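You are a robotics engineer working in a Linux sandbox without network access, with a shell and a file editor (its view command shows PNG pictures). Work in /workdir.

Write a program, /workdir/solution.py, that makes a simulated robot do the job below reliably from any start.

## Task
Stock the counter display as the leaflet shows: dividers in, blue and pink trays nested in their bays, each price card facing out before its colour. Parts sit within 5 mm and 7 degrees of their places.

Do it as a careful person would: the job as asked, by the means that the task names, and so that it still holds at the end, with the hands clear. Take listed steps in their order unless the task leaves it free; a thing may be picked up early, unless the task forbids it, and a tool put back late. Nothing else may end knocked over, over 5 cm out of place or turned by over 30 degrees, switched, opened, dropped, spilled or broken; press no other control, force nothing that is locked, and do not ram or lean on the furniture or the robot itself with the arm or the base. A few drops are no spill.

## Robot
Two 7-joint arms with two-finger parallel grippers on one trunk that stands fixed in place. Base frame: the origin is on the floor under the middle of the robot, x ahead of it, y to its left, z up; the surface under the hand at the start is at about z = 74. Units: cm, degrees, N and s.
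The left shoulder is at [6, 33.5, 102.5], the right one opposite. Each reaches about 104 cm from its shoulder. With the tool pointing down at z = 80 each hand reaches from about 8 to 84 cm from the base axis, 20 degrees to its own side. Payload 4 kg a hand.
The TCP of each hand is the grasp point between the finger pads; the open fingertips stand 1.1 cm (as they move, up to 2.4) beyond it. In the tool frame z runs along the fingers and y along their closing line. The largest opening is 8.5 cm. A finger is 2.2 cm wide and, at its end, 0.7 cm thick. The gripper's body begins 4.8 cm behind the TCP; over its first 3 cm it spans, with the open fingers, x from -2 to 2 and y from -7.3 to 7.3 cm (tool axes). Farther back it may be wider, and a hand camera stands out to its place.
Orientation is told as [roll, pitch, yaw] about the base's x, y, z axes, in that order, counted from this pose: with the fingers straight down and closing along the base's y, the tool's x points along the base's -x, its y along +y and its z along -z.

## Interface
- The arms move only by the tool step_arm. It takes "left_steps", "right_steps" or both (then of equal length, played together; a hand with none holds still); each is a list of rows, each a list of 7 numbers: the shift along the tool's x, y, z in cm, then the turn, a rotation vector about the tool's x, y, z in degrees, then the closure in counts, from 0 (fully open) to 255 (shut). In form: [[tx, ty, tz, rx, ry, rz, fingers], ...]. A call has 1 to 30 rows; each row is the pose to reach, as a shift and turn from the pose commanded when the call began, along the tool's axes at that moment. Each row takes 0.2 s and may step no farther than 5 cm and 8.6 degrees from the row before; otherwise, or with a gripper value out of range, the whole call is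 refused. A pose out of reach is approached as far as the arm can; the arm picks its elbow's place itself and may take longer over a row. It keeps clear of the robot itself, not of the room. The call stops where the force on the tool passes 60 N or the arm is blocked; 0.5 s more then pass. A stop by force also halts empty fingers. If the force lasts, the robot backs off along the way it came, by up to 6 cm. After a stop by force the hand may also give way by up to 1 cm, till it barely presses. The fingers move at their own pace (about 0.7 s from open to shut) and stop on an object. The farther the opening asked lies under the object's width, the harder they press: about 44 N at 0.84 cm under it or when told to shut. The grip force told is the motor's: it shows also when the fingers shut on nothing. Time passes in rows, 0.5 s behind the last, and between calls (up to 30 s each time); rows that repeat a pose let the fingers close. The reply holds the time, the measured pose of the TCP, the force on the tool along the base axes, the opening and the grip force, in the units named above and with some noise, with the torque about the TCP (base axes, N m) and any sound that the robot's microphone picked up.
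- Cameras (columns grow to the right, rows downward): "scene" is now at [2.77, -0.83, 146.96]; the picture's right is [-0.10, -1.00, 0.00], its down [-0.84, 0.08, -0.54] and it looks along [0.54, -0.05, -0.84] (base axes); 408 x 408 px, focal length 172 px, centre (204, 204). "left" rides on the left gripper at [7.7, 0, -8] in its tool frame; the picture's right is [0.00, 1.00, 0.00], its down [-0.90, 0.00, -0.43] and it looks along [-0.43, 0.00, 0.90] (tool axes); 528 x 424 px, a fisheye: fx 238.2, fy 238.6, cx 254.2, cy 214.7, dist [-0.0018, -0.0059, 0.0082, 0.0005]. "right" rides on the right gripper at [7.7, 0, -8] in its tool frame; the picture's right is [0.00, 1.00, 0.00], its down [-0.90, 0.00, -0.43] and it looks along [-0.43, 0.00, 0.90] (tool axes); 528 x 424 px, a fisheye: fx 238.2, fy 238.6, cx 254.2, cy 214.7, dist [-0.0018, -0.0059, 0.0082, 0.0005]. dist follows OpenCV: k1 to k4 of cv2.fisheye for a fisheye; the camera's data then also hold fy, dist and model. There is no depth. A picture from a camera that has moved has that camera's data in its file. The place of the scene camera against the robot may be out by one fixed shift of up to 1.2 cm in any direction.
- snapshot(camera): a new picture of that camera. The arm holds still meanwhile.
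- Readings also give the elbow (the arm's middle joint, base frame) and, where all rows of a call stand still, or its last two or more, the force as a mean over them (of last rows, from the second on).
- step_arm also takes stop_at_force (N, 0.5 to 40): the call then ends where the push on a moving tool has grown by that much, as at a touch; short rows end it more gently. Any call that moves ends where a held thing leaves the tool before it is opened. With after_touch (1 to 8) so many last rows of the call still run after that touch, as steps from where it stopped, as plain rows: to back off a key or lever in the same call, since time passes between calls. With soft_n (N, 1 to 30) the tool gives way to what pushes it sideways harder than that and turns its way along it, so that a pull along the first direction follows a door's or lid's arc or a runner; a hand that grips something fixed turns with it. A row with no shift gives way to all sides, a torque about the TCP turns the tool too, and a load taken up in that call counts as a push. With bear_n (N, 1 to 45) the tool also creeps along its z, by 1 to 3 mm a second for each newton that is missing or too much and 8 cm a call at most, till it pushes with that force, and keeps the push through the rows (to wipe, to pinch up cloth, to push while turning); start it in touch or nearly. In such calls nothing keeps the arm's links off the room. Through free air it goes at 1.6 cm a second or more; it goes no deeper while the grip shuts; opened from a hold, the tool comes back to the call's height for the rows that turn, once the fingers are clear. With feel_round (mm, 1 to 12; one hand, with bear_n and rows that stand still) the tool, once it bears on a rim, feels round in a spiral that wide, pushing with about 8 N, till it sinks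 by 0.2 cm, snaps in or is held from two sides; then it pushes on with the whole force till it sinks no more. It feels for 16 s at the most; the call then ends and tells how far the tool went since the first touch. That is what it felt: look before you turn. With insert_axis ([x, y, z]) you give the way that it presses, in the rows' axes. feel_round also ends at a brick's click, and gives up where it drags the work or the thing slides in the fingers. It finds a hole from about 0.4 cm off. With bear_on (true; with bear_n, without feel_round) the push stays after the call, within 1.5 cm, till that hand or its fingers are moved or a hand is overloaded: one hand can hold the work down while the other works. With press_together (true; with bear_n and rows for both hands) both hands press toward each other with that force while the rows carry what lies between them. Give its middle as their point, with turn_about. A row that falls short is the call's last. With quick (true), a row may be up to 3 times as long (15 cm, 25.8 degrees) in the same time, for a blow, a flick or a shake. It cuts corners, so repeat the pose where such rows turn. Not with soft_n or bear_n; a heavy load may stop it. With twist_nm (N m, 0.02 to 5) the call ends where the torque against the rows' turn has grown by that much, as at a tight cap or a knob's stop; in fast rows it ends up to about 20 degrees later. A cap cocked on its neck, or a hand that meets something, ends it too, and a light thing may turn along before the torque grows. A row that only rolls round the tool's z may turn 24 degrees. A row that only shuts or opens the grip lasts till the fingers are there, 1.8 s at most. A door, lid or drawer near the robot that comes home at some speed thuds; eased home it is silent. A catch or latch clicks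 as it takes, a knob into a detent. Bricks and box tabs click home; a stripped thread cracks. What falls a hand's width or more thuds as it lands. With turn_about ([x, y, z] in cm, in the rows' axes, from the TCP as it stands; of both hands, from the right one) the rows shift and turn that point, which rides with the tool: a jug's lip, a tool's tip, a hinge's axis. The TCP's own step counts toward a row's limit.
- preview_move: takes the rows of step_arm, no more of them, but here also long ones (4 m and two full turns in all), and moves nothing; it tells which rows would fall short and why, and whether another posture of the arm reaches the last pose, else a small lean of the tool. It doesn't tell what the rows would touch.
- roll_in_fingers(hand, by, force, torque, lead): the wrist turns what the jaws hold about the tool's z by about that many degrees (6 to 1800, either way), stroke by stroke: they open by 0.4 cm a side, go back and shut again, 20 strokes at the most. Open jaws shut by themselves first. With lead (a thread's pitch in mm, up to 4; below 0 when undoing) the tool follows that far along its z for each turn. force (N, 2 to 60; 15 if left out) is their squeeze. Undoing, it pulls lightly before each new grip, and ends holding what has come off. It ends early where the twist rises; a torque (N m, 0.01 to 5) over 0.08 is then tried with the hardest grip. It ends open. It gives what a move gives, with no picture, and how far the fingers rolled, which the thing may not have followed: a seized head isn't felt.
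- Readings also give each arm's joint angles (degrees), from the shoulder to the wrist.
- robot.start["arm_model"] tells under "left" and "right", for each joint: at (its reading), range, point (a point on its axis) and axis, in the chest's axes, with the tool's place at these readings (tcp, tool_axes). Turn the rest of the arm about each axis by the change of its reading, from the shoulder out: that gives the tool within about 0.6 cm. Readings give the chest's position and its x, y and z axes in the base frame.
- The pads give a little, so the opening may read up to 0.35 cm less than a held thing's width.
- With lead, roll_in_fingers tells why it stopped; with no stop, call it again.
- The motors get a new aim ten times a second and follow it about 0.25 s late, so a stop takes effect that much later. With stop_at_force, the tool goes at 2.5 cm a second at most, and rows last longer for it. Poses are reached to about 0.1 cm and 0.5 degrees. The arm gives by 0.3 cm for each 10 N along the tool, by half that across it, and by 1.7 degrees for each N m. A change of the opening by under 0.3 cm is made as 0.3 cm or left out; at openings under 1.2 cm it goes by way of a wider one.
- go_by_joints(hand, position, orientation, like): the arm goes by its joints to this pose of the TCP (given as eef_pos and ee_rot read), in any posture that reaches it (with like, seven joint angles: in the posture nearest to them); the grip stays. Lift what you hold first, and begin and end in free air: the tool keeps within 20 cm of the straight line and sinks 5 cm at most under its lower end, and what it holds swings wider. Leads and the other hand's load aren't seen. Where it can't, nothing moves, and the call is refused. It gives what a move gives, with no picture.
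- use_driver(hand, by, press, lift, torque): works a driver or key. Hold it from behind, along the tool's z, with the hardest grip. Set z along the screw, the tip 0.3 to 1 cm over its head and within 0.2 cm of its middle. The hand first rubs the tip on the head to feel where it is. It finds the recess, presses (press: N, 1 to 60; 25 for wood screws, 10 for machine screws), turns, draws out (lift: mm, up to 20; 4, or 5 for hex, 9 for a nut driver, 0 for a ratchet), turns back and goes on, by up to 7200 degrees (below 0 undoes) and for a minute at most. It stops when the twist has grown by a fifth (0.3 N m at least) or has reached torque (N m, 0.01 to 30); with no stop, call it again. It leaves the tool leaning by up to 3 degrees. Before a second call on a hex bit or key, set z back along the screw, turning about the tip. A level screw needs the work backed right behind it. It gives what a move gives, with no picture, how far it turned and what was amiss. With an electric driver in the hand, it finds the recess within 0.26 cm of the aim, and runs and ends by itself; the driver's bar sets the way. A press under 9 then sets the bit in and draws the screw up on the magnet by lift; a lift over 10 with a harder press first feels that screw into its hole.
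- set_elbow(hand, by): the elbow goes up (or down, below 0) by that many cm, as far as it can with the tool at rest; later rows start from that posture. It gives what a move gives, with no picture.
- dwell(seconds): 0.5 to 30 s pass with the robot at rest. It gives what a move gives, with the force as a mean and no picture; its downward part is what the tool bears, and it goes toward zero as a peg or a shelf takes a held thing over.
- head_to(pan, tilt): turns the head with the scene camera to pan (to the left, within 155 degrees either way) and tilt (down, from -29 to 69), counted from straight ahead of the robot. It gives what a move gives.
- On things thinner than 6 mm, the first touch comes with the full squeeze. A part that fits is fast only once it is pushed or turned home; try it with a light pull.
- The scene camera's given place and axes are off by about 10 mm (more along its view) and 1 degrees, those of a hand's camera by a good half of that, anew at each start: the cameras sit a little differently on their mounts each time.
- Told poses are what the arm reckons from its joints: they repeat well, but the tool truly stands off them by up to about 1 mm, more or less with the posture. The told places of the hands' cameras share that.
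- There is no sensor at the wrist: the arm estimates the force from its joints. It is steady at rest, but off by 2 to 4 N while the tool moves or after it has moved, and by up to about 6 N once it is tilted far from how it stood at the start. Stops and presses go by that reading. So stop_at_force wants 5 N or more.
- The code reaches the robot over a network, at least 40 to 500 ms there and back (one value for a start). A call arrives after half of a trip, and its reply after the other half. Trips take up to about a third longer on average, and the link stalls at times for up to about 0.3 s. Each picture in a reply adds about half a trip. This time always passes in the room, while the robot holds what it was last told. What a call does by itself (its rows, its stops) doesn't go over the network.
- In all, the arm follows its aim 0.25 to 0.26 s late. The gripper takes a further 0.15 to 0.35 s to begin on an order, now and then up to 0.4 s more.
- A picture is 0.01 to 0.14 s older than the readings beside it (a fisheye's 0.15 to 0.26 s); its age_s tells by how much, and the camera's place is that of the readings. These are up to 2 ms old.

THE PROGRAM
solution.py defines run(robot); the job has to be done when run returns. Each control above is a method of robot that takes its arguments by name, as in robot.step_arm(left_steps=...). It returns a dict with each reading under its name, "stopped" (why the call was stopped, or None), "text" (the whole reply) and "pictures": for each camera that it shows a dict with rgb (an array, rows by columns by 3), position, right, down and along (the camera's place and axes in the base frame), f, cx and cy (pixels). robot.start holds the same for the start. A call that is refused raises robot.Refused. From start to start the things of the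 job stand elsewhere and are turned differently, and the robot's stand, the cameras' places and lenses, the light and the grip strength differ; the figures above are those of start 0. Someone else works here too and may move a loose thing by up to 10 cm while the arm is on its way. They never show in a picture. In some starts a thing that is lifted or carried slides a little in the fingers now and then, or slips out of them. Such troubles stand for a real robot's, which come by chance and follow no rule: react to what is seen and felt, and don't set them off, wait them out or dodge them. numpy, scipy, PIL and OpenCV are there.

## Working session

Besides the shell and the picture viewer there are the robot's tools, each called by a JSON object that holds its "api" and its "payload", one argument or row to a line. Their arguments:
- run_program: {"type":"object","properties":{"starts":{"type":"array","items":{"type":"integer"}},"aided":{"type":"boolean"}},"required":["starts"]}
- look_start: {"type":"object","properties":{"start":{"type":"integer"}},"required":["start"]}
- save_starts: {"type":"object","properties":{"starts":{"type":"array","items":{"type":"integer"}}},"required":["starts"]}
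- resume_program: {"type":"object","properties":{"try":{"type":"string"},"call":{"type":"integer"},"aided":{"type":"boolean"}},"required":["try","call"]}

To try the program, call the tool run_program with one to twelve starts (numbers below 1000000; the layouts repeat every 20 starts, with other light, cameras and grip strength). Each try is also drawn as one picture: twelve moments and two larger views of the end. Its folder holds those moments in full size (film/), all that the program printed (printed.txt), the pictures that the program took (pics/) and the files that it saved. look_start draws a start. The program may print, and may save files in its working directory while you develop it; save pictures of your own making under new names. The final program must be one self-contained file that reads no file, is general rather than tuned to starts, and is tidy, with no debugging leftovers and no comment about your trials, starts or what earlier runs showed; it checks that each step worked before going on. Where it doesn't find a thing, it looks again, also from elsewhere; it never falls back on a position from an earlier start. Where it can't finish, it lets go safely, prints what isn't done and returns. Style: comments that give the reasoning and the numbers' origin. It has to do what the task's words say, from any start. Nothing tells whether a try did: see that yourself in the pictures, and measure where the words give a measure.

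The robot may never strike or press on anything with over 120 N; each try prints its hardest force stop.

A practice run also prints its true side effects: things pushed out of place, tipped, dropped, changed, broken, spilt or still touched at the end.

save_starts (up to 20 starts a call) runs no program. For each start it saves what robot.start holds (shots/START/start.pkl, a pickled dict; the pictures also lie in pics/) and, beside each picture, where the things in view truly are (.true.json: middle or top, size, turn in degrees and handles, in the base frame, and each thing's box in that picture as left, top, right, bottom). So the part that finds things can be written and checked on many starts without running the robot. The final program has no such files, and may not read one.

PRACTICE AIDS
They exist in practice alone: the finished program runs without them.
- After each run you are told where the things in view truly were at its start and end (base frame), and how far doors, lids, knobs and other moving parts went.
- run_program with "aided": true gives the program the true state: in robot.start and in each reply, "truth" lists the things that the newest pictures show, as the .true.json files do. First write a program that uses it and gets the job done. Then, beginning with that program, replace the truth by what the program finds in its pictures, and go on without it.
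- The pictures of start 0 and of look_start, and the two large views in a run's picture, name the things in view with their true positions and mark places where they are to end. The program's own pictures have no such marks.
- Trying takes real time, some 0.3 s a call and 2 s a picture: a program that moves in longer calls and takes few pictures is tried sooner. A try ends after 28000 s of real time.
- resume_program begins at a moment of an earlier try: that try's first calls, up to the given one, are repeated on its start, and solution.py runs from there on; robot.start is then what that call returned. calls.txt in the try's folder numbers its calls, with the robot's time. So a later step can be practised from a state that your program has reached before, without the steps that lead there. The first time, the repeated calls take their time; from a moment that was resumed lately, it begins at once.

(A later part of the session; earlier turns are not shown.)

View /workdir/runs/002_start1/pics/000_scene.png

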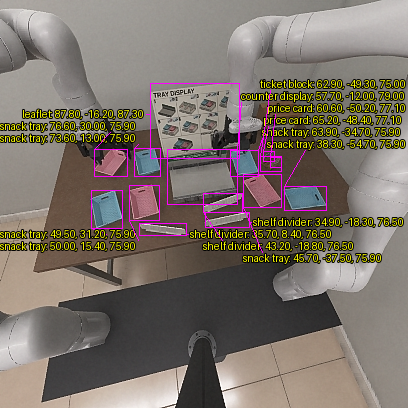

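```bash
cd /workdir; cat > truth.py <<'E'
import json,glob
def truth(s,d=None):
    T={}
    for c in ['scene','left','right']:
        j=json.load(open(f'shots/{s}/pics/000_{c}.true.json'))
        for t in j['things']:
            T[(t['name'],tuple(t['centre']))]=t
    return sorted(T.values(),key=lambda t:t['name'])
if __name__=='__main__':
    for s in range(20):
        print('---',s)
        for t in truth(s):
            print('  ',t['name'],t['centre'],t['size'],t['yaw'],t['tilt'],{k:v for k,v in t.items() if k not in('name','centre','size','yaw','tilt','box')})
E
python3 truth.py
```

```text
--- 0
   counter display [62.7, -7.0, 79.0] [29.0, 20.3, 10.0] -90.0 0 {'foot_top_z': [74.0, 84.0]}
   price card [82.5, -46.9, 77.1] [5.7, 0.2, 4.6] -88.0 0 {'foot_top_z': [74.8, 79.4]}
   price card [77.5, -47.0, 77.1] [5.7, 0.2, 4.6] -88.0 0 {'foot_top_z': [74.8, 79.4]}
   shelf divider [39.9, -13.1, 76.5] [18.9, 1.8, 5.0] -90.0 0 {'foot_top_z': [74.0, 79.0]}
   shelf divider [44.5, -5.4, 76.5] [18.9, 1.8, 5.0] -89.0 0 {'foot_top_z': [74.0, 79.0]}
   shelf divider [48.9, -2.7, 76.5] [18.9, 1.8, 5.0] -85.0 0 {'foot_top_z': [74.0, 79.0]}
   snack tray [70.6, 18.1, 75.9] [10.6, 15.6, 3.7] 92.0 0 {'foot_top_z': [74.0, 77.7]}
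   snack tray [48.3, -47.3, 75.9] [10.6, 15.6, 3.7] 69.0 0 {'foot_top_z': [74.0, 77.7]}
   snack tray [53.1, 36.3, 75.9] [10.6, 15.6, 3.7] 124.0 0 {'foot_top_z': [74.0, 77.7]}
   snack tray [78.3, -30.6, 75.9] [10.6, 15.6, 3.7] -102.0 0 {'foot_top_z': [74.0, 77.7]}
   snack tray [50.0, 18.9, 75.9] [10.6, 15.6, 3.7] -101.0 0 {'foot_top_z': [74.0, 77.7]}
   snack tray [47.5, -30.8, 75.9] [10.6, 15.6, 3.7] -81.0 0 {'foot_top_z': [74.0, 77.7]}
   snack tray [79.6, 36.7, 75.9] [10.6, 15.6, 3.7] 91.0 0 {'foot_top_z': [74.0, 77.7]}
--- 1
   counter display [57.7, -12.0, 79.0] [29.0, 20.3, 10.0] -90.0 0 {'foot_top_z': [74.0, 84.0]}
   leaflet [87.8, -16.2, 87.3] [42.0, 19.3, 26.5] -88.0 0 {'foot_top_z': [74.0, 100.5]}
   price card [65.2, -48.4, 77.1] [5.7, 0.2, 4.6] -68.0 0 {'foot_top_z': [74.8, 79.4]}
   price card [60.6, -50.2, 77.1] [5.7, 0.2, 4.6] -68.0 0 {'foot_top_z': [74.8, 79.4]}
   shelf divider [35.7, 8.4, 76.5] [18.9, 1.8, 5.0] 71.0 0 {'foot_top_z': [74.0, 79.0]}
   shelf divider [34.9, -18.3, 76.5] [18.9, 1.8, 5.0] -88.0 0 {'foot_top_z': [74.0, 79.0]}
   shelf divider [43.2, -18.8, 76.5] [18.9, 1.8, 5.0] 101.0 0 {'foot_top_z': [74.0, 79.0]}
   snack tray [73.6, 13.0, 75.9] [10.6, 15.6, 3.7] -83.0 0 {'foot_top_z': [74.0, 77.7]}
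   snack tray [38.3, -54.7, 75.9] [10.6, 15.6, 3.7] 177.0 0 {'foot_top_z': [74.0, 77.7]}
   snack tray [49.5, 31.2, 75.9] [10.6, 15.6, 3.7] 104.0 0 {'foot_top_z': [74.0, 77.7]}
   snack tray [63.9, -34.7, 75.9] [10.6, 15.6, 3.7] -92.0 0 {'foot_top_z': [74.0, 77.7]}
   snack tray [50.0, 15.4, 75.9] [10.6, 15.6, 3.7] -82.0 0 {'foot_top_z': [74.0, 77.7]}
   snack tray [45.7, -37.5, 75.9] [10.6, 15.6, 3.7] -78.0 0 {'foot_top_z': [74.0, 77.7]}
   snack tray [76.6, 30.0, 75.9] [10.6, 15.6, 3.7] 60.0 0 {'foot_top_z': [74.0, 77.7]}
   ticket block [62.9, -49.3, 75.0] [7.5, 7.7, 2.0] -68.0 0 {'foot_top_z': [74.0, 76.0]}
--- 2
   counter display [47.7, 3.0, 79.0] [29.0, 20.3, 10.0] -90.0 0 {'foot_top_z': [74.0, 84.0]}
   leaflet [78.4, 10.6, 87.3] [42.0, 19.3, 26.5] -97.0 0 {'foot_top_z': [74.0, 100.5]}
   price card [66.1, -34.3, 77.1] [5.7, 0.2, 4.6] -67.0 0 {'foot_top_z': [74.8, 79.4]}
   price card [61.5, -36.3, 77.1] [5.7, 0.2, 4.6] -67.0 0 {'foot_top_z': [74.8, 79.4]}
   shelf divider [25.4, 2.1, 76.5] [18.9, 1.8, 5.0] 90.0 0 {'foot_top_z': [74.0, 79.0]}
   shelf divider [29.6, 1.3, 76.5] [18.9, 1.8, 5.0] -88.0 0 {'foot_top_z': [74.0, 79.0]}
   shelf divider [34.1, 1.9, 76.5] [18.9, 1.8, 5.0] -92.0 0 {'foot_top_z': [74.0, 79.0]}
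   snack tray [54.9, 25.4, 75.9] [10.6, 15.6, 3.7] -93.0 0 {'foot_top_z': [74.0, 77.7]}
   snack tray [41.6, -43.1, 75.9] [10.6, 15.6, 3.7] 178.0 0 {'foot_top_z': [74.0, 77.7]}
   snack tray [33.4, 45.8, 75.9] [10.6, 15.6, 3.7] 92.0 0 {'foot_top_z': [74.0, 77.7]}
   snack tray [61.5, -21.3, 75.9] [10.6, 15.6, 3.7] -81.0 0 {'foot_top_z': [74.0, 77.7]}
   snack tray [34.6, 28.1, 75.9] [10.6, 15.6, 3.7] -74.0 0 {'foot_top_z': [74.0, 77.7]}
   snack tray [33.6, -24.6, 75.9] [10.6, 15.6, 3.7] -76.0 0 {'foot_top_z': [74.0, 77.7]}
   snack tray [59.6, 52.4, 75.9] [10.6, 15.6, 3.7] -66.0 0 {'foot_top_z': [74.0, 77.7]}
   ticket block [63.8, -35.3, 75.0] [7.5, 7.7, 2.0] -67.0 0 {'foot_top_z': [74.0, 76.0]}
--- 3
   counter display [47.7, -17.0, 79.0] [29.0, 20.3, 10.0] -90.0 0 {'foot_top_z': [74.0, 84.0]}
   price card [64.2, -55.7, 77.1] [5.7, 0.2, 4.6] -114.0 0 {'foot_top_z': [74.8, 79.4]}
   price card [59.6, -53.7, 77.1] [5.7, 0.2, 4.6] -114.0 0 {'foot_top_z': [74.8, 79.4]}
   shelf divider [21.8, -14.3, 76.5] [18.9, 1.8, 5.0] -90.0 0 {'foot_top_z': [74.0, 79.0]}
   shelf divider [25.7, -17.1, 76.5] [18.9, 1.8, 5.0] -87.0 0 {'foot_top_z': [74.0, 79.0]}
   shelf divider [32.7, -19.6, 76.5] [18.9, 1.8, 5.0] -85.0 0 {'foot_top_z': [74.0, 79.0]}
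   snack tray [54.1, 7.8, 75.9] [10.6, 15.6, 3.7] -87.0 0 {'foot_top_z': [74.0, 77.7]}
   snack tray [32.4, -62.6, 75.9] [10.6, 15.6, 3.7] 9.0 0 {'foot_top_z': [74.0, 77.7]}
   snack tray [40.0, 31.3, 75.9] [10.6, 15.6, 3.7] -169.0 0 {'foot_top_z': [74.0, 77.7]}
   snack tray [54.2, -41.1, 75.9] [10.6, 15.6, 3.7] -89.0 0 {'foot_top_z': [74.0, 77.7]}
   snack tray [29.8, 6.8, 75.9] [10.6, 15.6, 3.7] -89.0 0 {'foot_top_z': [74.0, 77.7]}
   snack tray [32.3, -42.4, 75.9] [10.6, 15.6, 3.7] -70.0 0 {'foot_top_z': [74.0, 77.7]}
   snack tray [71.9, 26.1, 75.9] [10.6, 15.6, 3.7] 154.0 0 {'foot_top_z': [74.0, 77.7]}
--- 4
   counter display [57.7, -2.0, 79.0] [29.0, 20.3, 10.0] -90.0 0 {'foot_top_z': [74.0, 84.0]}
   leaflet [86.5, 7.2, 87.3] [42.0, 19.3, 26.5] -90.0 0 {'foot_top_z': [74.0, 100.5]}
   price card [74.8, -41.2, 77.1] [5.7, 0.2, 4.6] -91.0 0 {'foot_top_z': [74.8, 79.4]}
   price card [69.8, -41.1, 77.1] [5.7, 0.2, 4.6] -91.0 0 {'foot_top_z': [74.8, 79.4]}
   shelf divider [31.2, -18.6, 76.5] [18.9, 1.8, 5.0] -91.0 0 {'foot_top_z': [74.0, 79.0]}
   shelf divider [36.8, 0.0, 76.5] [18.9, 1.8, 5.0] -84.0 0 {'foot_top_z': [74.0, 79.0]}
   shelf divider [43.1, -6.5, 76.5] [18.9, 1.8, 5.0] -79.0 0 {'foot_top_z': [74.0, 79.0]}
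   snack tray [63.0, 24.5, 75.9] [10.6, 15.6, 3.7] -108.0 0 {'foot_top_z': [74.0, 77.7]}
   snack tray [51.1, -49.3, 75.9] [10.6, 15.6, 3.7] 100.0 0 {'foot_top_z': [74.0, 77.7]}
   snack tray [44.2, 43.1, 75.9] [10.6, 15.6, 3.7] 20.0 0 {'foot_top_z': [74.0, 77.7]}
   snack tray [64.3, -28.6, 75.9] [10.6, 15.6, 3.7] -90.0 0 {'foot_top_z': [74.0, 77.7]}
   snack tray [38.9, 22.3, 75.9] [10.6, 15.6, 3.7] -84.0 0 {'foot_top_z': [74.0, 77.7]}
   snack tray [43.6, -26.6, 75.9] [10.6, 15.6, 3.7] -95.0 0 {'foot_top_z': [74.0, 77.7]}
   snack tray [73.0, 44.5, 75.9] [10.6, 15.6, 3.7] -174.0 0 {'foot_top_z': [74.0, 77.7]}
--- 5
   counter display [52.7, 3.0, 79.0] [29.0, 20.3, 10.0] -90.0 0 {'foot_top_z': [74.0, 84.0]}
   price card [71.1, -33.3, 77.1] [5.7, 0.2, 4.6] -66.0 0 {'foot_top_z': [74.8, 79.4]}
   price card [66.5, -35.3, 77.1] [5.7, 0.2, 4.6] -66.0 0 {'foot_top_z': [74.8, 79.4]}
   shelf divider [29.2, -0.1, 76.5] [18.9, 1.8, 5.0] 91.0 0 {'foot_top_z': [74.0, 79.0]}
   shelf divider [33.3, 0.5, 76.5] [18.9, 1.8, 5.0] -94.0 0 {'foot_top_z': [74.0, 79.0]}
   shelf divider [38.6, 5.2, 76.5] [18.9, 1.8, 5.0] -83.0 0 {'foot_top_z': [74.0, 79.0]}
   snack tray [65.1, 27.0, 75.9] [10.6, 15.6, 3.7] -89.0 0 {'foot_top_z': [74.0, 77.7]}
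   snack tray [43.4, -43.8, 75.9] [10.6, 15.6, 3.7] 97.0 0 {'foot_top_z': [74.0, 77.7]}
   snack tray [37.2, 51.1, 75.9] [10.6, 15.6, 3.7] -21.0 0 {'foot_top_z': [74.0, 77.7]}
   snack tray [61.3, -21.0, 75.9] [10.6, 15.6, 3.7] -89.0 0 {'foot_top_z': [74.0, 77.7]}
   snack tray [40.5, 27.7, 75.9] [10.6, 15.6, 3.7] 86.0 0 {'foot_top_z': [74.0, 77.7]}
   snack tray [43.4, -19.3, 75.9] [10.6, 15.6, 3.7] 84.0 0 {'foot_top_z': [74.0, 77.7]}
   snack tray [72.0, 42.5, 75.9] [10.6, 15.6, 3.7] 172.0 0 {'foot_top_z': [74.0, 77.7]}
--- 6
   counter display [62.7, 3.0, 79.0] [29.0, 20.3, 10.0] -90.0 0 {'foot_top_z': [74.0, 84.0]}
   price card [76.3, -38.1, 77.1] [5.7, 0.2, 4.6] -80.0 0 {'foot_top_z': [74.8, 79.4]}
   price card [71.3, -38.9, 77.1] [5.7, 0.2, 4.6] -80.0 0 {'foot_top_z': [74.8, 79.4]}
   shelf divider [38.5, 19.0, 76.5] [18.9, 1.8, 5.0] 92.0 0 {'foot_top_z': [74.0, 79.0]}
   shelf divider [43.4, -1.5, 76.5] [18.9, 1.8, 5.0] -83.0 0 {'foot_top_z': [74.0, 79.0]}
   shelf divider [49.3, 3.3, 76.5] [18.9, 1.8, 5.0] -86.0 0 {'foot_top_z': [74.0, 79.0]}
   snack tray [70.0, 27.1, 75.9] [10.6, 15.6, 3.7] -82.0 0 {'foot_top_z': [74.0, 77.7]}
   snack tray [56.2, -49.6, 75.9] [10.6, 15.6, 3.7] -96.0 0 {'foot_top_z': [74.0, 77.7]}
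   snack tray [59.2, 46.4, 75.9] [10.6, 15.6, 3.7] -161.0 0 {'foot_top_z': [74.0, 77.7]}
   snack tray [71.5, -23.8, 75.9] [10.6, 15.6, 3.7] 105.0 0 {'foot_top_z': [74.0, 77.7]}
   snack tray [49.8, 25.2, 75.9] [10.6, 15.6, 3.7] -86.0 0 {'foot_top_z': [74.0, 77.7]}
   snack tray [51.7, -29.5, 75.9] [10.6, 15.6, 3.7] 158.0 0 {'foot_top_z': [74.0, 77.7]}
   snack tray [77.5, 47.3, 75.9] [10.6, 15.6, 3.7] 37.0 0 {'foot_top_z': [74.0, 77.7]}
--- 7
   counter display [47.7, -17.0, 79.0] [29.0, 20.3, 10.0] -90.0 0 {'foot_top_z': [74.0, 84.0]}
   leaflet [79.5, -26.5, 87.3] [42.0, 19.3, 26.5] -89.0 0 {'foot_top_z': [74.0, 100.5]}
   price card [62.0, -56.1, 77.1] [5.7, 0.2, 4.6] -77.0 0 {'foot_top_z': [74.8, 79.4]}
   price card [57.1, -57.2, 77.1] [5.7, 0.2, 4.6] -77.0 0 {'foot_top_z': [74.8, 79.4]}
   shelf divider [22.2, -2.4, 76.5] [18.9, 1.8, 5.0] 75.0 0 {'foot_top_z': [74.0, 79.0]}
   shelf divider [28.7, -14.9, 76.5] [18.9, 1.8, 5.0] -89.0 0 {'foot_top_z': [74.0, 79.0]}
   shelf divider [34.2, -20.8, 76.5] [18.9, 1.8, 5.0] -92.0 0 {'foot_top_z': [74.0, 79.0]}
   snack tray [61.0, 6.0, 75.9] [10.6, 15.6, 3.7] -104.0 0 {'foot_top_z': [74.0, 77.7]}
   snack tray [42.5, -61.0, 75.9] [10.6, 15.6, 3.7] 81.0 0 {'foot_top_z': [74.0, 77.7]}
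   snack tray [37.9, 23.3, 75.9] [10.6, 15.6, 3.7] 5.0 0 {'foot_top_z': [74.0, 77.7]}
   snack tray [50.0, -40.7, 75.9] [10.6, 15.6, 3.7] -79.0 0 {'foot_top_z': [74.0, 77.7]}
   snack tray [35.8, 5.7, 75.9] [10.6, 15.6, 3.7] -97.0 0 {'foot_top_z': [74.0, 77.7]}
   snack tray [31.1, -40.9, 75.9] [10.6, 15.6, 3.7] -90.0 0 {'foot_top_z': [74.0, 77.7]}
   snack tray [66.1, 25.2, 75.9] [10.6, 15.6, 3.7] -102.0 0 {'foot_top_z': [74.0, 77.7]}
   ticket block [59.5, -56.6, 75.0] [7.5, 7.7, 2.0] -77.0 0 {'foot_top_z': [74.0, 76.0]}
--- 8
   counter display [47.7, -2.0, 79.0] [29.0, 20.3, 10.0] -90.0 0 {'foot_top_z': [74.0, 84.0]}
   leaflet [80.1, -3.9, 87.3] [42.0, 19.3, 26.5] -87.0 0 {'foot_top_z': [74.0, 100.5]}
   price card [54.6, -41.2, 77.1] [5.7, 0.2, 4.6] -86.0 0 {'foot_top_z': [74.8, 79.4]}
   price card [49.6, -41.6, 77.1] [5.7, 0.2, 4.6] -86.0 0 {'foot_top_z': [74.8, 79.4]}
   shelf divider [21.9, -7.8, 76.5] [18.9, 1.8, 5.0] 102.0 0 {'foot_top_z': [74.0, 79.0]}
   shelf divider [29.0, -3.7, 76.5] [18.9, 1.8, 5.0] -84.0 0 {'foot_top_z': [74.0, 79.0]}
   shelf divider [35.0, -0.6, 76.5] [18.9, 1.8, 5.0] -90.0 0 {'foot_top_z': [74.0, 79.0]}
   snack tray [56.9, 25.1, 75.9] [10.6, 15.6, 3.7] 135.0 0 {'foot_top_z': [74.0, 77.7]}
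   snack tray [34.6, -49.6, 75.9] [10.6, 15.6, 3.7] 101.0 0 {'foot_top_z': [74.0, 77.7]}
   snack tray [37.0, 42.8, 75.9] [10.6, 15.6, 3.7] -87.0 0 {'foot_top_z': [74.0, 77.7]}
   snack tray [57.9, -26.8, 75.9] [10.6, 15.6, 3.7] -66.0 0 {'foot_top_z': [74.0, 77.7]}
   snack tray [37.5, 23.7, 75.9] [10.6, 15.6, 3.7] -93.0 0 {'foot_top_z': [74.0, 77.7]}
   snack tray [35.5, -29.6, 75.9] [10.6, 15.6, 3.7] -48.0 0 {'foot_top_z': [74.0, 77.7]}
   snack tray [60.8, 43.7, 75.9] [10.6, 15.6, 3.7] 78.0 0 {'foot_top_z': [74.0, 77.7]}
--- 9
   counter display [62.7, -7.0, 79.0] [29.0, 20.3, 10.0] -90.0 0 {'foot_top_z': [74.0, 84.0]}
   price card [63.7, -47.4, 77.1] [5.7, 0.2, 4.6] -119.0 0 {'foot_top_z': [74.8, 79.4]}
   price card [59.4, -44.9, 77.1] [5.7, 0.2, 4.6] -119.0 0 {'foot_top_z': [74.8, 79.4]}
   shelf divider [38.9, -15.4, 76.5] [18.9, 1.8, 5.0] -93.0 0 {'foot_top_z': [74.0, 79.0]}
   shelf divider [44.7, -6.1, 76.5] [18.9, 1.8, 5.0] -93.0 0 {'foot_top_z': [74.0, 79.0]}
   shelf divider [49.0, -6.9, 76.5] [18.9, 1.8, 5.0] -92.0 0 {'foot_top_z': [74.0, 79.0]}
   snack tray [69.8, 19.7, 75.9] [10.6, 15.6, 3.7] 173.0 0 {'foot_top_z': [74.0, 77.7]}
   snack tray [45.3, -50.0, 75.9] [10.6, 15.6, 3.7] -27.0 0 {'foot_top_z': [74.0, 77.7]}
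   snack tray [51.9, 39.7, 75.9] [10.6, 15.6, 3.7] 116.0 0 {'foot_top_z': [74.0, 77.7]}
   snack tray [72.9, -31.4, 75.9] [10.6, 15.6, 3.7] -96.0 0 {'foot_top_z': [74.0, 77.7]}
   snack tray [43.1, 16.5, 75.9] [10.6, 15.6, 3.7] -11.0 0 {'foot_top_z': [74.0, 77.7]}
   snack tray [51.3, -33.5, 75.9] [10.6, 15.6, 3.7] -88.0 0 {'foot_top_z': [74.0, 77.7]}
   snack tray [83.1, 41.5, 75.9] [10.6, 15.6, 3.7] 22.0 0 {'foot_top_z': [74.0, 77.7]}
   ticket block [61.6, -46.1, 75.0] [7.5, 7.7, 2.0] -119.0 0 {'foot_top_z': [74.0, 76.0]}
--- 10
   counter display [57.7, -2.0, 79.0] [29.0, 20.3, 10.0] -90.0 0 {'foot_top_z': [74.0, 84.0]}
   price card [66.6, -41.9, 77.1] [5.7, 0.2, 4.6] -94.0 0 {'foot_top_z': [74.8, 79.4]}
   price card [61.7, -41.6, 77.1] [5.7, 0.2, 4.6] -94.0 0 {'foot_top_z': [74.8, 79.4]}
   shelf divider [32.5, -3.6, 76.5] [18.9, 1.8, 5.0] -77.0 0 {'foot_top_z': [74.0, 79.0]}
   shelf divider [39.2, 0.8, 76.5] [18.9, 1.8, 5.0] -88.0 0 {'foot_top_z': [74.0, 79.0]}
   shelf divider [44.0, 1.1, 76.5] [18.9, 1.8, 5.0] -87.0 0 {'foot_top_z': [74.0, 79.0]}
   snack tray [68.6, 22.3, 75.9] [10.6, 15.6, 3.7] -93.0 0 {'foot_top_z': [74.0, 77.7]}
   snack tray [48.3, -47.9, 75.9] [10.6, 15.6, 3.7] -53.0 0 {'foot_top_z': [74.0, 77.7]}
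   snack tray [40.5, 44.9, 75.9] [10.6, 15.6, 3.7] -78.0 0 {'foot_top_z': [74.0, 77.7]}
   snack tray [65.2, -24.7, 75.9] [10.6, 15.6, 3.7] -90.0 0 {'foot_top_z': [74.0, 77.7]}
   snack tray [49.2, 24.2, 75.9] [10.6, 15.6, 3.7] -87.0 0 {'foot_top_z': [74.0, 77.7]}
   snack tray [45.8, -30.8, 75.9] [10.6, 15.6, 3.7] -96.0 0 {'foot_top_z': [74.0, 77.7]}
   snack tray [61.4, 41.9, 75.9] [10.6, 15.6, 3.7] 56.0 0 {'foot_top_z': [74.0, 77.7]}
--- 11
   counter display [52.7, -12.0, 79.0] [29.0, 20.3, 10.0] -90.0 0 {'foot_top_z': [74.0, 84.0]}
   leaflet [82.2, 0.3, 87.3] [42.0, 19.3, 26.5] -91.0 0 {'foot_top_z': [74.0, 100.5]}
   price card [69.5, -51.8, 77.1] [5.7, 0.2, 4.6] -123.0 0 {'foot_top_z': [74.8, 79.4]}
   price card [65.3, -49.1, 77.1] [5.7, 0.2, 4.6] -123.0 0 {'foot_top_z': [74.8, 79.4]}
   shelf divider [28.2, -16.5, 76.5] [18.9, 1.8, 5.0] 95.0 0 {'foot_top_z': [74.0, 79.0]}
   shelf divider [34.1, -13.6, 76.5] [18.9, 1.8, 5.0] -83.0 0 {'foot_top_z': [74.0, 79.0]}
   shelf divider [38.6, -12.0, 76.5] [18.9, 1.8, 5.0] -90.0 0 {'foot_top_z': [74.0, 79.0]}
   snack tray [60.6, 12.8, 75.9] [10.6, 15.6, 3.7] -74.0 0 {'foot_top_z': [74.0, 77.7]}
   snack tray [41.3, -56.3, 75.9] [10.6, 15.6, 3.7] 96.0 0 {'foot_top_z': [74.0, 77.7]}
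   snack tray [35.5, 34.0, 75.9] [10.6, 15.6, 3.7] 85.0 0 {'foot_top_z': [74.0, 77.7]}
   snack tray [75.5, -33.2, 75.9] [10.6, 15.6, 3.7] -104.0 0 {'foot_top_z': [74.0, 77.7]}
   snack tray [38.7, 15.2, 75.9] [10.6, 15.6, 3.7] -84.0 0 {'foot_top_z': [74.0, 77.7]}
   snack tray [36.9, -37.6, 75.9] [10.6, 15.6, 3.7] -117.0 0 {'foot_top_z': [74.0, 77.7]}
   snack tray [56.2, 31.1, 75.9] [10.6, 15.6, 3.7] 176.0 0 {'foot_top_z': [74.0, 77.7]}
--- 12
   counter display [57.7, -12.0, 79.0] [29.0, 20.3, 10.0] -90.0 0 {'foot_top_z': [74.0, 84.0]}
   price card [68.4, -50.9, 77.1] [5.7, 0.2, 4.6] -103.0 0 {'foot_top_z': [74.8, 79.4]}
   price card [63.5, -49.7, 77.1] [5.7, 0.2, 4.6] -103.0 0 {'foot_top_z': [74.8, 79.4]}
   shelf divider [32.0, -8.5, 76.5] [18.9, 1.8, 5.0] -93.0 0 {'foot_top_z': [74.0, 79.0]}
   shelf divider [39.2, -8.0, 76.5] [18.9, 1.8, 5.0] -95.0 0 {'foot_top_z': [74.0, 79.0]}
   shelf divider [43.6, -12.0, 76.5] [18.9, 1.8, 5.0] -90.0 0 {'foot_top_z': [74.0, 79.0]}
   snack tray [74.7, 12.3, 75.9] [10.6, 15.6, 3.7] -77.0 0 {'foot_top_z': [74.0, 77.7]}
   snack tray [48.7, -60.5, 75.9] [10.6, 15.6, 3.7] 47.0 0 {'foot_top_z': [74.0, 77.7]}
   snack tray [47.3, 29.6, 75.9] [10.6, 15.6, 3.7] 19.0 0 {'foot_top_z': [74.0, 77.7]}
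   snack tray [64.8, -37.0, 75.9] [10.6, 15.6, 3.7] 91.0 0 {'foot_top_z': [74.0, 77.7]}
   snack tray [51.6, 11.5, 75.9] [10.6, 15.6, 3.7] -73.0 0 {'foot_top_z': [74.0, 77.7]}
   snack tray [43.8, -34.2, 75.9] [10.6, 15.6, 3.7] -85.0 0 {'foot_top_z': [74.0, 77.7]}
   snack tray [74.0, 29.9, 75.9] [10.6, 15.6, 3.7] 82.0 0 {'foot_top_z': [74.0, 77.7]}
--- 13
   counter display [52.7, -2.0, 79.0] [29.0, 20.3, 10.0] -90.0 0 {'foot_top_z': [74.0, 84.0]}
   price card [67.1, -41.4, 77.1] [5.7, 0.2, 4.6] -105.0 0 {'foot_top_z': [74.8, 79.4]}
   price card [62.3, -40.1, 77.1] [5.7, 0.2, 4.6] -105.0 0 {'foot_top_z': [74.8, 79.4]}
   shelf divider [29.7, -1.5, 76.5] [18.9, 1.8, 5.0] -85.0 0 {'foot_top_z': [74.0, 79.0]}
   shelf divider [37.8, -1.9, 76.5] [18.9, 1.8, 5.0] -104.0 0 {'foot_top_z': [74.0, 79.0]}
   shelf divider [70.0, 2.4, 76.5] [18.9, 1.8, 5.0] 72.0 0 {'foot_top_z': [74.0, 79.0]}
   snack tray [60.1, 25.0, 75.9] [10.6, 15.6, 3.7] -85.0 0 {'foot_top_z': [74.0, 77.7]}
   snack tray [41.3, -44.4, 75.9] [10.6, 15.6, 3.7] -138.0 0 {'foot_top_z': [74.0, 77.7]}
   snack tray [34.9, 46.3, 75.9] [10.6, 15.6, 3.7] -51.0 0 {'foot_top_z': [74.0, 77.7]}
   snack tray [64.4, -25.2, 75.9] [10.6, 15.6, 3.7] -93.0 0 {'foot_top_z': [74.0, 77.7]}
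   snack tray [32.7, 20.5, 75.9] [10.6, 15.6, 3.7] 176.0 0 {'foot_top_z': [74.0, 77.7]}
   snack tray [32.6, -23.1, 75.9] [10.6, 15.6, 3.7] 15.0 0 {'foot_top_z': [74.0, 77.7]}
   snack tray [57.8, 42.9, 75.9] [10.6, 15.6, 3.7] 105.0 0 {'foot_top_z': [74.0, 77.7]}
--- 14
   counter display [57.7, -12.0, 79.0] [29.0, 20.3, 10.0] -90.0 0 {'foot_top_z': [74.0, 84.0]}
   leaflet [87.8, -6.0, 87.3] [42.0, 19.3, 26.5] -80.0 0 {'foot_top_z': [74.0, 100.5]}
   price card [69.3, -51.7, 77.1] [5.7, 0.2, 4.6] -106.0 0 {'foot_top_z': [74.8, 79.4]}
   price card [64.5, -50.3, 77.1] [5.7, 0.2, 4.6] -106.0 0 {'foot_top_z': [74.8, 79.4]}
   shelf divider [33.3, -16.2, 76.5] [18.9, 1.8, 5.0] -96.0 0 {'foot_top_z': [74.0, 79.0]}
   shelf divider [38.8, -8.1, 76.5] [18.9, 1.8, 5.0] -95.0 0 {'foot_top_z': [74.0, 79.0]}
   shelf divider [44.0, -12.7, 76.5] [18.9, 1.8, 5.0] -94.0 0 {'foot_top_z': [74.0, 79.0]}
   snack tray [64.4, 12.1, 75.9] [10.6, 15.6, 3.7] -91.0 0 {'foot_top_z': [74.0, 77.7]}
   snack tray [47.6, -53.9, 75.9] [10.6, 15.6, 3.7] 19.0 0 {'foot_top_z': [74.0, 77.7]}
   snack tray [40.5, 28.3, 75.9] [10.6, 15.6, 3.7] -85.0 0 {'foot_top_z': [74.0, 77.7]}
   snack tray [70.3, -37.7, 75.9] [10.6, 15.6, 3.7] -83.0 0 {'foot_top_z': [74.0, 77.7]}
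   snack tray [45.9, 11.5, 75.9] [10.6, 15.6, 3.7] -88.0 0 {'foot_top_z': [74.0, 77.7]}
   snack tray [46.5, -36.0, 75.9] [10.6, 15.6, 3.7] -104.0 0 {'foot_top_z': [74.0, 77.7]}
   snack tray [59.9, 30.4, 75.9] [10.6, 15.6, 3.7] -130.0 0 {'foot_top_z': [74.0, 77.7]}
   ticket block [66.9, -51.0, 75.0] [7.5, 7.7, 2.0] -106.0 0 {'foot_top_z': [74.0, 76.0]}
--- 15
   counter display [52.7, -7.0, 79.0] [29.0, 20.3, 10.0] -90.0 0 {'foot_top_z': [74.0, 84.0]}
   price card [59.9, -41.4, 77.1] [5.7, 0.2, 4.6] -84.0 0 {'foot_top_z': [74.8, 79.4]}
   price card [54.9, -41.9, 77.1] [5.7, 0.2, 4.6] -84.0 0 {'foot_top_z': [74.8, 79.4]}
   shelf divider [28.9, -17.0, 76.5] [18.9, 1.8, 5.0] 82.0 0 {'foot_top_z': [74.0, 79.0]}
   shelf divider [33.8, -7.0, 76.5] [18.9, 1.8, 5.0] -90.0 0 {'foot_top_z': [74.0, 79.0]}
   shelf divider [38.3, -11.4, 76.5] [18.9, 1.8, 5.0] 94.0 0 {'foot_top_z': [74.0, 79.0]}
   snack tray [64.6, 17.1, 75.9] [10.6, 15.6, 3.7] -105.0 0 {'foot_top_z': [74.0, 77.7]}
   snack tray [41.1, -49.2, 75.9] [10.6, 15.6, 3.7] 1.0 0 {'foot_top_z': [74.0, 77.7]}
   snack tray [41.2, 35.2, 75.9] [10.6, 15.6, 3.7] 75.0 0 {'foot_top_z': [74.0, 77.7]}
   snack tray [72.3, -36.8, 75.9] [10.6, 15.6, 3.7] -17.0 0 {'foot_top_z': [74.0, 77.7]}
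   snack tray [39.4, 17.8, 75.9] [10.6, 15.6, 3.7] -64.0 0 {'foot_top_z': [74.0, 77.7]}
   snack tray [41.6, -30.1, 75.9] [10.6, 15.6, 3.7] -87.0 0 {'foot_top_z': [74.0, 77.7]}
   snack tray [68.5, 36.4, 75.9] [10.6, 15.6, 3.7] -143.0 0 {'foot_top_z': [74.0, 77.7]}
   ticket block [57.4, -41.7, 75.0] [7.5, 7.7, 2.0] -84.0 0 {'foot_top_z': [74.0, 76.0]}
--- 16
   counter display [57.7, -12.0, 79.0] [29.0, 20.3, 10.0] -90.0 0 {'foot_top_z': [74.0, 84.0]}
   price card [72.8, -51.7, 77.1] [5.7, 0.2, 4.6] -101.0 0 {'foot_top_z': [74.8, 79.4]}
   price card [67.9, -50.7, 77.1] [5.7, 0.2, 4.6] -101.0 0 {'foot_top_z': [74.8, 79.4]}
   shelf divider [33.1, -32.8, 76.5] [18.9, 1.8, 5.0] 77.0 0 {'foot_top_z': [74.0, 79.0]}
   shelf divider [36.0, -8.6, 76.5] [18.9, 1.8, 5.0] -68.0 0 {'foot_top_z': [74.0, 79.0]}
   shelf divider [43.9, -11.8, 76.5] [18.9, 1.8, 5.0] -88.0 0 {'foot_top_z': [74.0, 79.0]}
   snack tray [57.9, 13.6, 75.9] [10.6, 15.6, 3.7] -69.0 0 {'foot_top_z': [74.0, 77.7]}
   snack tray [52.9, -58.1, 75.9] [10.6, 15.6, 3.7] 151.0 0 {'foot_top_z': [74.0, 77.7]}
   snack tray [49.9, 35.5, 75.9] [10.6, 15.6, 3.7] 120.0 0 {'foot_top_z': [74.0, 77.7]}
   snack tray [67.7, -36.2, 75.9] [10.6, 15.6, 3.7] -73.0 0 {'foot_top_z': [74.0, 77.7]}
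   snack tray [38.6, 11.3, 75.9] [10.6, 15.6, 3.7] 88.0 0 {'foot_top_z': [74.0, 77.7]}
   snack tray [47.6, -39.9, 75.9] [10.6, 15.6, 3.7] -103.0 0 {'foot_top_z': [74.0, 77.7]}
   snack tray [74.6, 32.6, 75.9] [10.6, 15.6, 3.7] 8.0 0 {'foot_top_z': [74.0, 77.7]}
--- 17
   counter display [47.7, -7.0, 79.0] [29.0, 20.3, 10.0] -90.0 0 {'foot_top_z': [74.0, 84.0]}
   leaflet [77.4, -19.0, 87.3] [42.0, 19.3, 26.5] -93.0 0 {'foot_top_z': [74.0, 100.5]}
   price card [56.3, -46.3, 77.1] [5.7, 0.2, 4.6] -128.0 0 {'foot_top_z': [74.8, 79.4]}
   price card [52.3, -43.2, 77.1] [5.7, 0.2, 4.6] -128.0 0 {'foot_top_z': [74.8, 79.4]}
   shelf divider [23.5, -1.6, 76.5] [18.9, 1.8, 5.0] -90.0 0 {'foot_top_z': [74.0, 79.0]}
   shelf divider [30.4, -9.5, 76.5] [18.9, 1.8, 5.0] -107.0 0 {'foot_top_z': [74.0, 79.0]}
   shelf divider [23.8, 20.3, 76.5] [18.9, 1.8, 5.0] 101.0 0 {'foot_top_z': [74.0, 79.0]}
   snack tray [59.5, 20.6, 75.9] [10.6, 15.6, 3.7] -78.0 0 {'foot_top_z': [74.0, 77.7]}
   snack tray [39.6, -53.8, 75.9] [10.6, 15.6, 3.7] 164.0 0 {'foot_top_z': [74.0, 77.7]}
   snack tray [38.8, 35.7, 75.9] [10.6, 15.6, 3.7] 159.0 0 {'foot_top_z': [74.0, 77.7]}
   snack tray [54.8, -31.2, 75.9] [10.6, 15.6, 3.7] -87.0 0 {'foot_top_z': [74.0, 77.7]}
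   snack tray [36.7, 17.4, 75.9] [10.6, 15.6, 3.7] -93.0 0 {'foot_top_z': [74.0, 77.7]}
   snack tray [36.0, -30.8, 75.9] [10.6, 15.6, 3.7] -103.0 0 {'foot_top_z': [74.0, 77.7]}
   snack tray [63.8, 39.0, 75.9] [10.6, 15.6, 3.7] -15.0 0 {'foot_top_z': [74.0, 77.7]}
   ticket block [54.3, -44.8, 75.0] [7.5, 7.7, 2.0] -128.0 0 {'foot_top_z': [74.0, 76.0]}
--- 18
   counter display [62.7, -12.0, 79.0] [29.0, 20.3, 10.0] -90.0 0 {'foot_top_z': [74.0, 84.0]}
   price card [70.0, -49.8, 77.1] [5.7, 0.2, 4.6] -70.0 0 {'foot_top_z': [74.8, 79.4]}
   price card [65.3, -51.6, 77.1] [5.7, 0.2, 4.6] -70.0 0 {'foot_top_z': [74.8, 79.4]}
   shelf divider [38.9, -12.7, 76.5] [18.9, 1.8, 5.0] -89.0 0 {'foot_top_z': [74.0, 79.0]}
   shelf divider [45.0, -14.6, 76.5] [18.9, 1.8, 5.0] -90.0 0 {'foot_top_z': [74.0, 79.0]}
   shelf divider [49.0, -10.2, 76.5] [18.9, 1.8, 5.0] -93.0 0 {'foot_top_z': [74.0, 79.0]}
   snack tray [70.2, 11.9, 75.9] [10.6, 15.6, 3.7] -85.0 0 {'foot_top_z': [74.0, 77.7]}
   snack tray [51.5, -59.7, 75.9] [10.6, 15.6, 3.7] -127.0 0 {'foot_top_z': [74.0, 77.7]}
   snack tray [47.1, 31.5, 75.9] [10.6, 15.6, 3.7] 48.0 0 {'foot_top_z': [74.0, 77.7]}
   snack tray [69.3, -35.8, 75.9] [10.6, 15.6, 3.7] -96.0 0 {'foot_top_z': [74.0, 77.7]}
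   snack tray [48.4, 11.8, 75.9] [10.6, 15.6, 3.7] -77.0 0 {'foot_top_z': [74.0, 77.7]}
   snack tray [50.1, -40.0, 75.9] [10.6, 15.6, 3.7] -10.0 0 {'foot_top_z': [74.0, 77.7]}
   snack tray [73.6, 33.1, 75.9] [10.6, 15.6, 3.7] 29.0 0 {'foot_top_z': [74.0, 77.7]}
   ticket block [67.6, -50.7, 75.0] [7.5, 7.7, 2.0] -70.0 0 {'foot_top_z': [74.0, 76.0]}
--- 19
   counter display [47.7, -12.0, 79.0] [29.0, 20.3, 10.0] -90.0 0 {'foot_top_z': [74.0, 84.0]}
   leaflet [74.7, -4.4, 87.3] [42.0, 19.3, 26.5] -82.0 0 {'foot_top_z': [74.0, 100.5]}
   price card [53.4, -53.3, 77.1] [5.7, 0.2, 4.6] -77.0 0 {'foot_top_z': [74.8, 79.4]}
   price card [48.5, -54.5, 77.1] [5.7, 0.2, 4.6] -77.0 0 {'foot_top_z': [74.8, 79.4]}
   shelf divider [23.2, -21.1, 76.5] [18.9, 1.8, 5.0] 91.0 0 {'foot_top_z': [74.0, 79.0]}
   shelf divider [27.6, -8.2, 76.5] [18.9, 1.8, 5.0] -85.0 0 {'foot_top_z': [74.0, 79.0]}
   shelf divider [33.7, -8.9, 76.5] [18.9, 1.8, 5.0] -80.0 0 {'foot_top_z': [74.0, 79.0]}
   snack tray [53.3, 13.2, 75.9] [10.6, 15.6, 3.7] 168.0 0 {'foot_top_z': [74.0, 77.7]}
   snack tray [31.1, -61.9, 75.9] [10.6, 15.6, 3.7] -32.0 0 {'foot_top_z': [74.0, 77.7]}
   snack tray [31.3, 36.0, 75.9] [10.6, 15.6, 3.7] 58.0 0 {'foot_top_z': [74.0, 77.7]}
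   snack tray [54.8, -36.8, 75.9] [10.6, 15.6, 3.7] -100.0 0 {'foot_top_z': [74.0, 77.7]}
   snack tray [32.3, 16.6, 75.9] [10.6, 15.6, 3.7] -174.0 0 {'foot_top_z': [74.0, 77.7]}
   snack tray [35.9, -40.5, 75.9] [10.6, 15.6, 3.7] -93.0 0 {'foot_top_z': [74.0, 77.7]}
   snack tray [54.2, 36.6, 75.9] [10.6, 15.6, 3.7] -76.0 0 {'foot_top_z': [74.0, 77.7]}
   ticket block [50.9, -53.9, 75.0] [7.5, 7.7, 2.0] -77.0 0 {'foot_top_z': [74.0, 76.0]}
```

```bash
cd /workdir; mkdir -p v; python3 -c "
import cv2,numpy as np
ims=[cv2.imread(f'shots/{s}/pics/000_scene.png')[70:270,40:370] for s in range(20)]
ims=[cv2.resize(i,None,fx=1.5,fy=1.5,interpolation=cv2.INTER_CUBIC) for i in ims]
for k in range(2):
    rows=[np.hstack(ims[k*10+r*3:k*10+r*3+3]) for r in range(3)]
    cv2.imwrite(f'v/scenes{k}.png',np.vstack(rows))
"
```

```text
(no output)
```

View /workdir/v/scenes0.png

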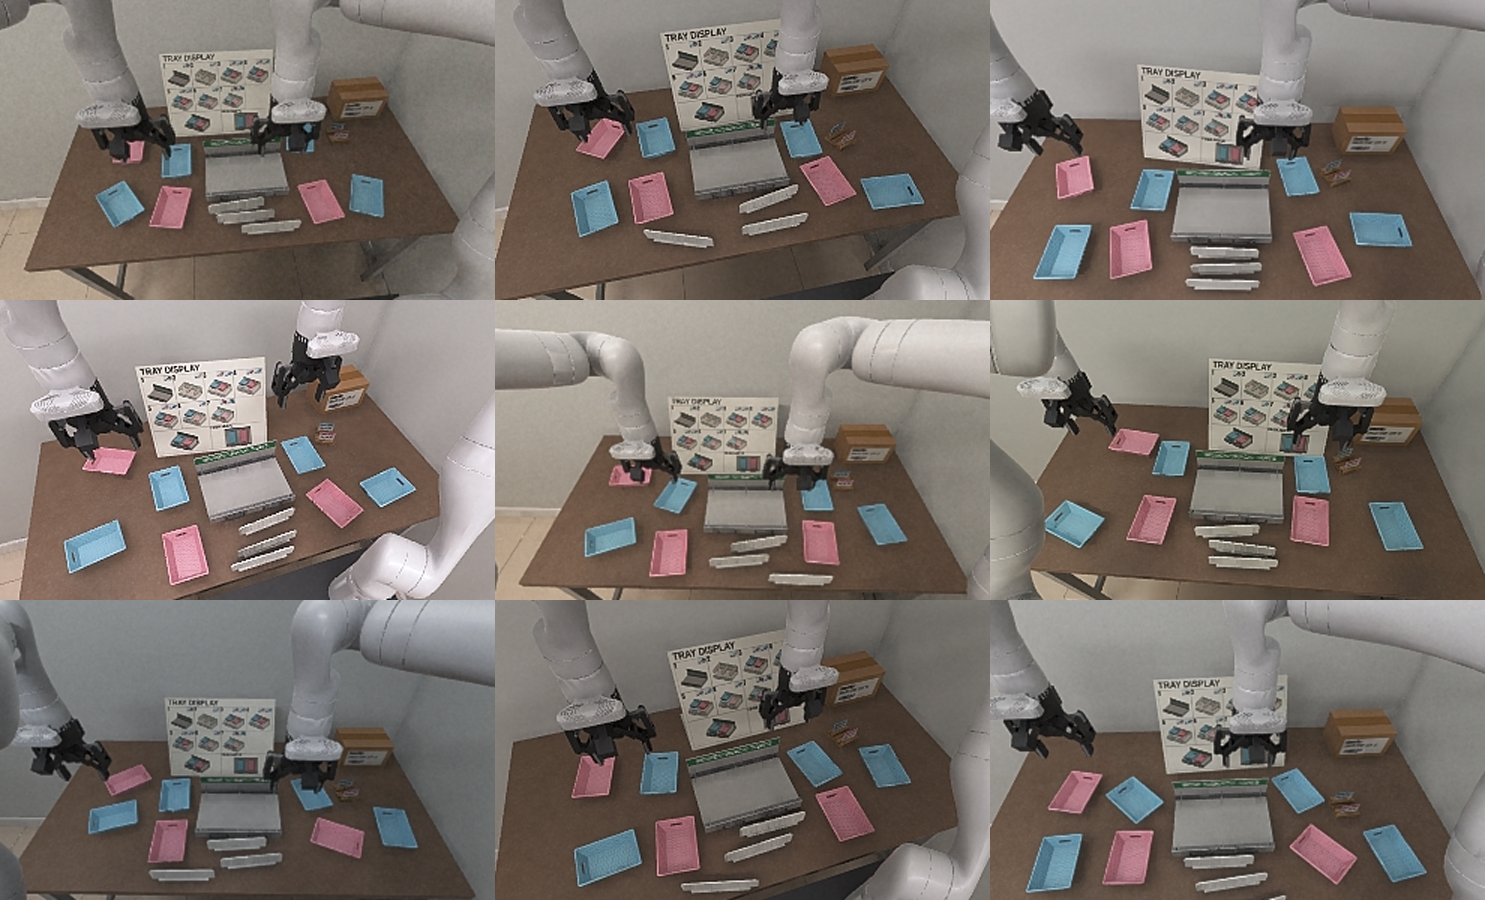

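```bash
cd /workdir; cat > explib.py <<'E'
import numpy as np, pickle
from scipy.spatial.transform import Rotation as Rot
R0=np.diag([-1.,1.,-1.])
def rpy(r,p,y): return Rot.from_euler('xyz',[r,p,y],degrees=True).as_matrix()@R0
class Arm:
    def __init__(s,robot,hand):
        s.robot=robot;s.hand=hand;s.r=robot.start
        s.p=np.array(s.r[hand+'_eef_pos'],float);s.R=rpy(*s.r[hand+'_ee_rot']);s.g=0
    def go(s,p,R=None,g=None,v=4.0,w=8.0,hold=0,**kw):
        p=np.array(p,float);R=s.R if R is None else R
        if g is not None:s.g=g
        rv=Rot.from_matrix(s.R.T@R).as_rotvec(degrees=True)
        n=int(max(1,np.ceil(np.linalg.norm(p-s.p)/v),np.ceil(np.linalg.norm(rv)/w)))
        P=[(s.p+(p-s.p)*k/n,s.R@Rot.from_rotvec(rv*k/n,degrees=True).as_matrix()) for k in range(1,n+1)]
        P+=[P[-1]]*hold
        while P:
            C,P=P[:30],P[30:]
            rows=[[*(s.R.T@(q-s.p)),*Rot.from_matrix(s.R.T@Q).as_rotvec(degrees=True),s.g] for q,Q in C]
            s.r=s.robot.step_arm(**{s.hand+'_steps':[[float(x) for x in r] for r in rows]},**kw)
            s.p,s.R=C[-1]
            if s.r['stopped']:
                print('STOP',s.r['stopped']);s.p=np.array(s.r[s.hand+'_eef_pos'],float);s.R=rpy(*s.r[s.hand+'_ee_rot']);break
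        e=np.array(s.r[s.hand+'_eef_pos'])-s.p
        if np.linalg.norm(e)>0.3: print('off',e,s.r['text'])
        return s.r
    def look(s,target,dist,R):
        "camera axis through target at dist"
        cam=np.array(target)-R@np.array([-0.43,0,0.903])*dist
        s.go(cam-R@np.array([7.7,0,-8]),R)
        return s.snap()
    def snap(s):
        r=s.robot.snapshot(camera=s.hand);return r
E
cat explib.py > solution.py; cat >> solution.py <<'E'
def run(robot):
    print(robot.start['truth'])
    L=Arm(robot,'left');R=Arm(robot,'right')
    L.go([40,40,110]); print(L.r.keys(), L.r['text'], L.r['pictures'].keys())
    # start 1: leaflet at 87.8,-16.2,87.3
    R.go([50,-16,108])
    r=R.look([84,-16.2,87],32,rpy(0,-40,0)); print(r['text'],r.keys())
    for z,x in((93,86),(86,83)):
        for y in(-3,-12,-21,-30):
            R.look([x,y,z],16,rpy(0,-35,0))
    for y in (-7,-24):
        R.look([81,y,79],17,rpy(0,-15,0))
    R.go([55,-12,105],rpy(0,0,0))
    R.look([57.7,-12,76],28,rpy(0,15,0))
    R.look([50,-12,76],20,rpy(0,-15,0))
    R.look([50,-4,76],16,rpy(0,15,0))
    R.look([64,-6,78],18,rpy(0,-15,0))
    R.look([43,-18.8,77],17,rpy(0,0,0))
    R.look([45.7,-37.5,76],19,rpy(0,10,0))
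    R.look([62.9,-49.3,77],16,rpy(0,-20,20))
    R.look([62.9,-49.3,77],16,rpy(0,20,20))
    R.go([50,-40,105],rpy(0,0,0))
E
```

```text
(no output)
```

{"api": "run_program", "payload": {
  "starts": [1],
  "aided": true
}}

```text
start 1: the program ran to its end; ended at 53 s after 42 calls; force stops 0; side effects: none; picture: runs/003_start1/film.png
truly, at the start (base frame, cm): shelf divider middle [35.7, 8.4, 76.5], turned 71.0 degrees; shelf divider middle [34.9, -18.3, 76.5], turned -88.0 degrees; shelf divider middle [43.2, -18.8, 76.5], turned 101.0 degrees; snack tray middle [73.6, 13.0, 75.9], turned -83.0 degrees; snack tray middle [38.3, -54.7, 75.9], turned 177.0 degrees; snack tray middle [49.5, 31.2, 75.9], turned 104.0 degrees; snack tray middle [63.9, -34.7, 75.9], turned -92.0 degrees; snack tray middle [50.0, 15.4, 75.9], turned -82.0 degrees; snack tray middle [45.7, -37.5, 75.9], turned -78.0 degrees; snack tray middle [76.6, 30.0, 75.9], turned 60.0 degrees; price card middle [65.2, -48.4, 77.1], turned -68.0 degrees; price card middle [60.6, -50.2, 77.1], turned -68.0 degrees; counter display middle [57.7, -12.0, 79.0], turned -90.0 degrees; ticket block middle [62.9, -49.3, 75.0], turned -68.0 degrees; leaflet middle [87.8, -16.2, 87.3], turned -88.0 degrees
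truly, at the end (base frame, cm): shelf divider middle [35.7, 8.4, 76.5], turned 71.0 degrees; shelf divider middle [34.9, -18.3, 76.5], turned -88.0 degrees; shelf divider middle [43.2, -18.8, 76.5], turned 101.0 degrees; snack tray middle [73.6, 13.0, 75.9], turned -83.0 degrees; snack tray middle [38.3, -54.7, 75.9], turned 177.0 degrees; snack tray middle [49.5, 31.2, 75.9], turned 104.0 degrees; snack tray middle [63.9, -34.7, 75.9], turned -92.0 degrees; snack tray middle [50.0, 15.4, 75.9], turned -82.0 degrees; snack tray middle [45.7, -37.5, 75.9], turned -78.0 degrees; snack tray middle [76.6, 30.0, 75.9], turned 60.0 degrees; price card middle [65.2, -48.4, 77.1], turned -68.0 degrees; price card middle [60.6, -50.2, 77.1], turned -68.0 degrees; ticket block middle [62.9, -49.3, 75.0], turned -68.0 degrees; counter display middle [57.7, -12.0, 79.0], turned -90.0 degrees
ent: [0.2, 0.2, -0.05]
left_opening: 8.51
left_gripper_force: 0.0
left_joint angles: [-69.6, 15.2, -73.6, 90.2, 14.6, 85.4, 175.3]
left_elbow: [8.7, 43.21, 143.19]
right_eef_pos: [49.82, -21.71, 99.59]
right_ee_rot: [0.0, 0.0, 0.0]
right_contact_force: [-0.2, 0.0, -0.1]
right_moment: [-0.06, 0.09, 0.06]
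right_opening: 8.51
right_gripper_force: 0.0
right_joint angles: [-20.0, 32.5, -56.1, 87.0, 27.4, 75.3, 141.1]
right_elbow: [26.49, -41.41, 138.32]
left joints allow a turn about the tool's z of: [50.0, -360.0]
chest position: [0.0, -0.0, 102.47]
chest axes: [[1.0, 0.0001, 0.0], [-0.0001, 1.0, 0.0], [0.0, 0.0, 1.0]]
head pan, tilt: [-11.1, 58.9] dict_keys([])
taken dict_keys(['stopped', 'text', 'taken', 'truth', 'pictures'])
off [-1.91642548 -0.79781564  0.2813185 ] time: 49.9
left_eef_pos: [40.0, 39.98, 109.99]
left_ee_rot: [0.0, 0.0, 0.1]
left_contact_force: [1.4, 0.5, 0.6]
left_moment: [-0.06, 0.1, -0.1]
left_opening: 8.51
left_gripper_force: 0.1
left_joint angles: [-69.2, 15.3, -73.3, 90.1, 14.7, 85.5, 175.2]
left_elbow: [8.81, 43.2, 143.2]
right_eef_pos: [63.78, -49.08, 83.06]
right_ee_rot: [0.1, 1.3, 19.9]
right_contact_force: [-1.6, -2.3, -0.1]
right_moment: [0.22, -0.12, -0.02]
right_opening: 8.51
right_gripper_force: 0.1
right_joint angles: [-41.2, 85.3, -101.7, 65.2, 90.4, 103.9, 175.4]
right_elbow: [36.68, -61.58, 106.51]
right hand out of reach, approached as far as the arm can: row 3 (row 3: joint 7 at its end (1 is at the shoulder); short by 0.3 cm and 3.0 degrees)
right joints allow a turn about the tool's z of: [350.0, 0.0]
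chest position: [0.0, -0.0, 102.47]
chest axes: [[1.0, 0.0, 0.0], [0.0, 1.0, 0.0], [0.0, 0.0, 1.0]]
head pan, tilt: [-11.1, 58.9]
off [-7.96 -2.98 -4.69] time: 52.5
left_eef_pos: [40.0, 39.97, 109.99]
left_ee_rot: [0.0, 0.0, 0.1]
left_contact_force: [0.8, 0.0, 0.4]
left_moment: [-0.03, 0.11, -0.02]
left_opening: 8.51
left_gripper_force: 0.0
left_joint angles: [-69.1, 15.4, -73.3, 90.1, 14.7, 85.6, 175.2]
left_elbow: [8.81, 43.2, 143.2]
right_eef_pos: [42.04, -42.98, 100.31]
right_ee_rot: [6.4, -17.3, -1.2]
right_contact_force: [-0.1, -2.8, -0.1]
right_moment: [0.12, -0.07, 0.49]
right_opening: 8.51
right_gripper_force: 0.0
right_joint angles: [-71.5, 69.4, -126.3, 114.0, 65.1, 96.3, 126.1]
right_elbow: [16.99, -70.7, 117.8]
right joints allow a turn about the tool's z of: [360.0, -60.0]
chest position: [0.0, -0.0, 102.47]
chest axes: [[1.0, -0.0001, 0.0], [0.0001, 1.0, 0.0], [0.0, 0.0, 1.0]]
head pan, tilt: [-11.1, 58.9]
```

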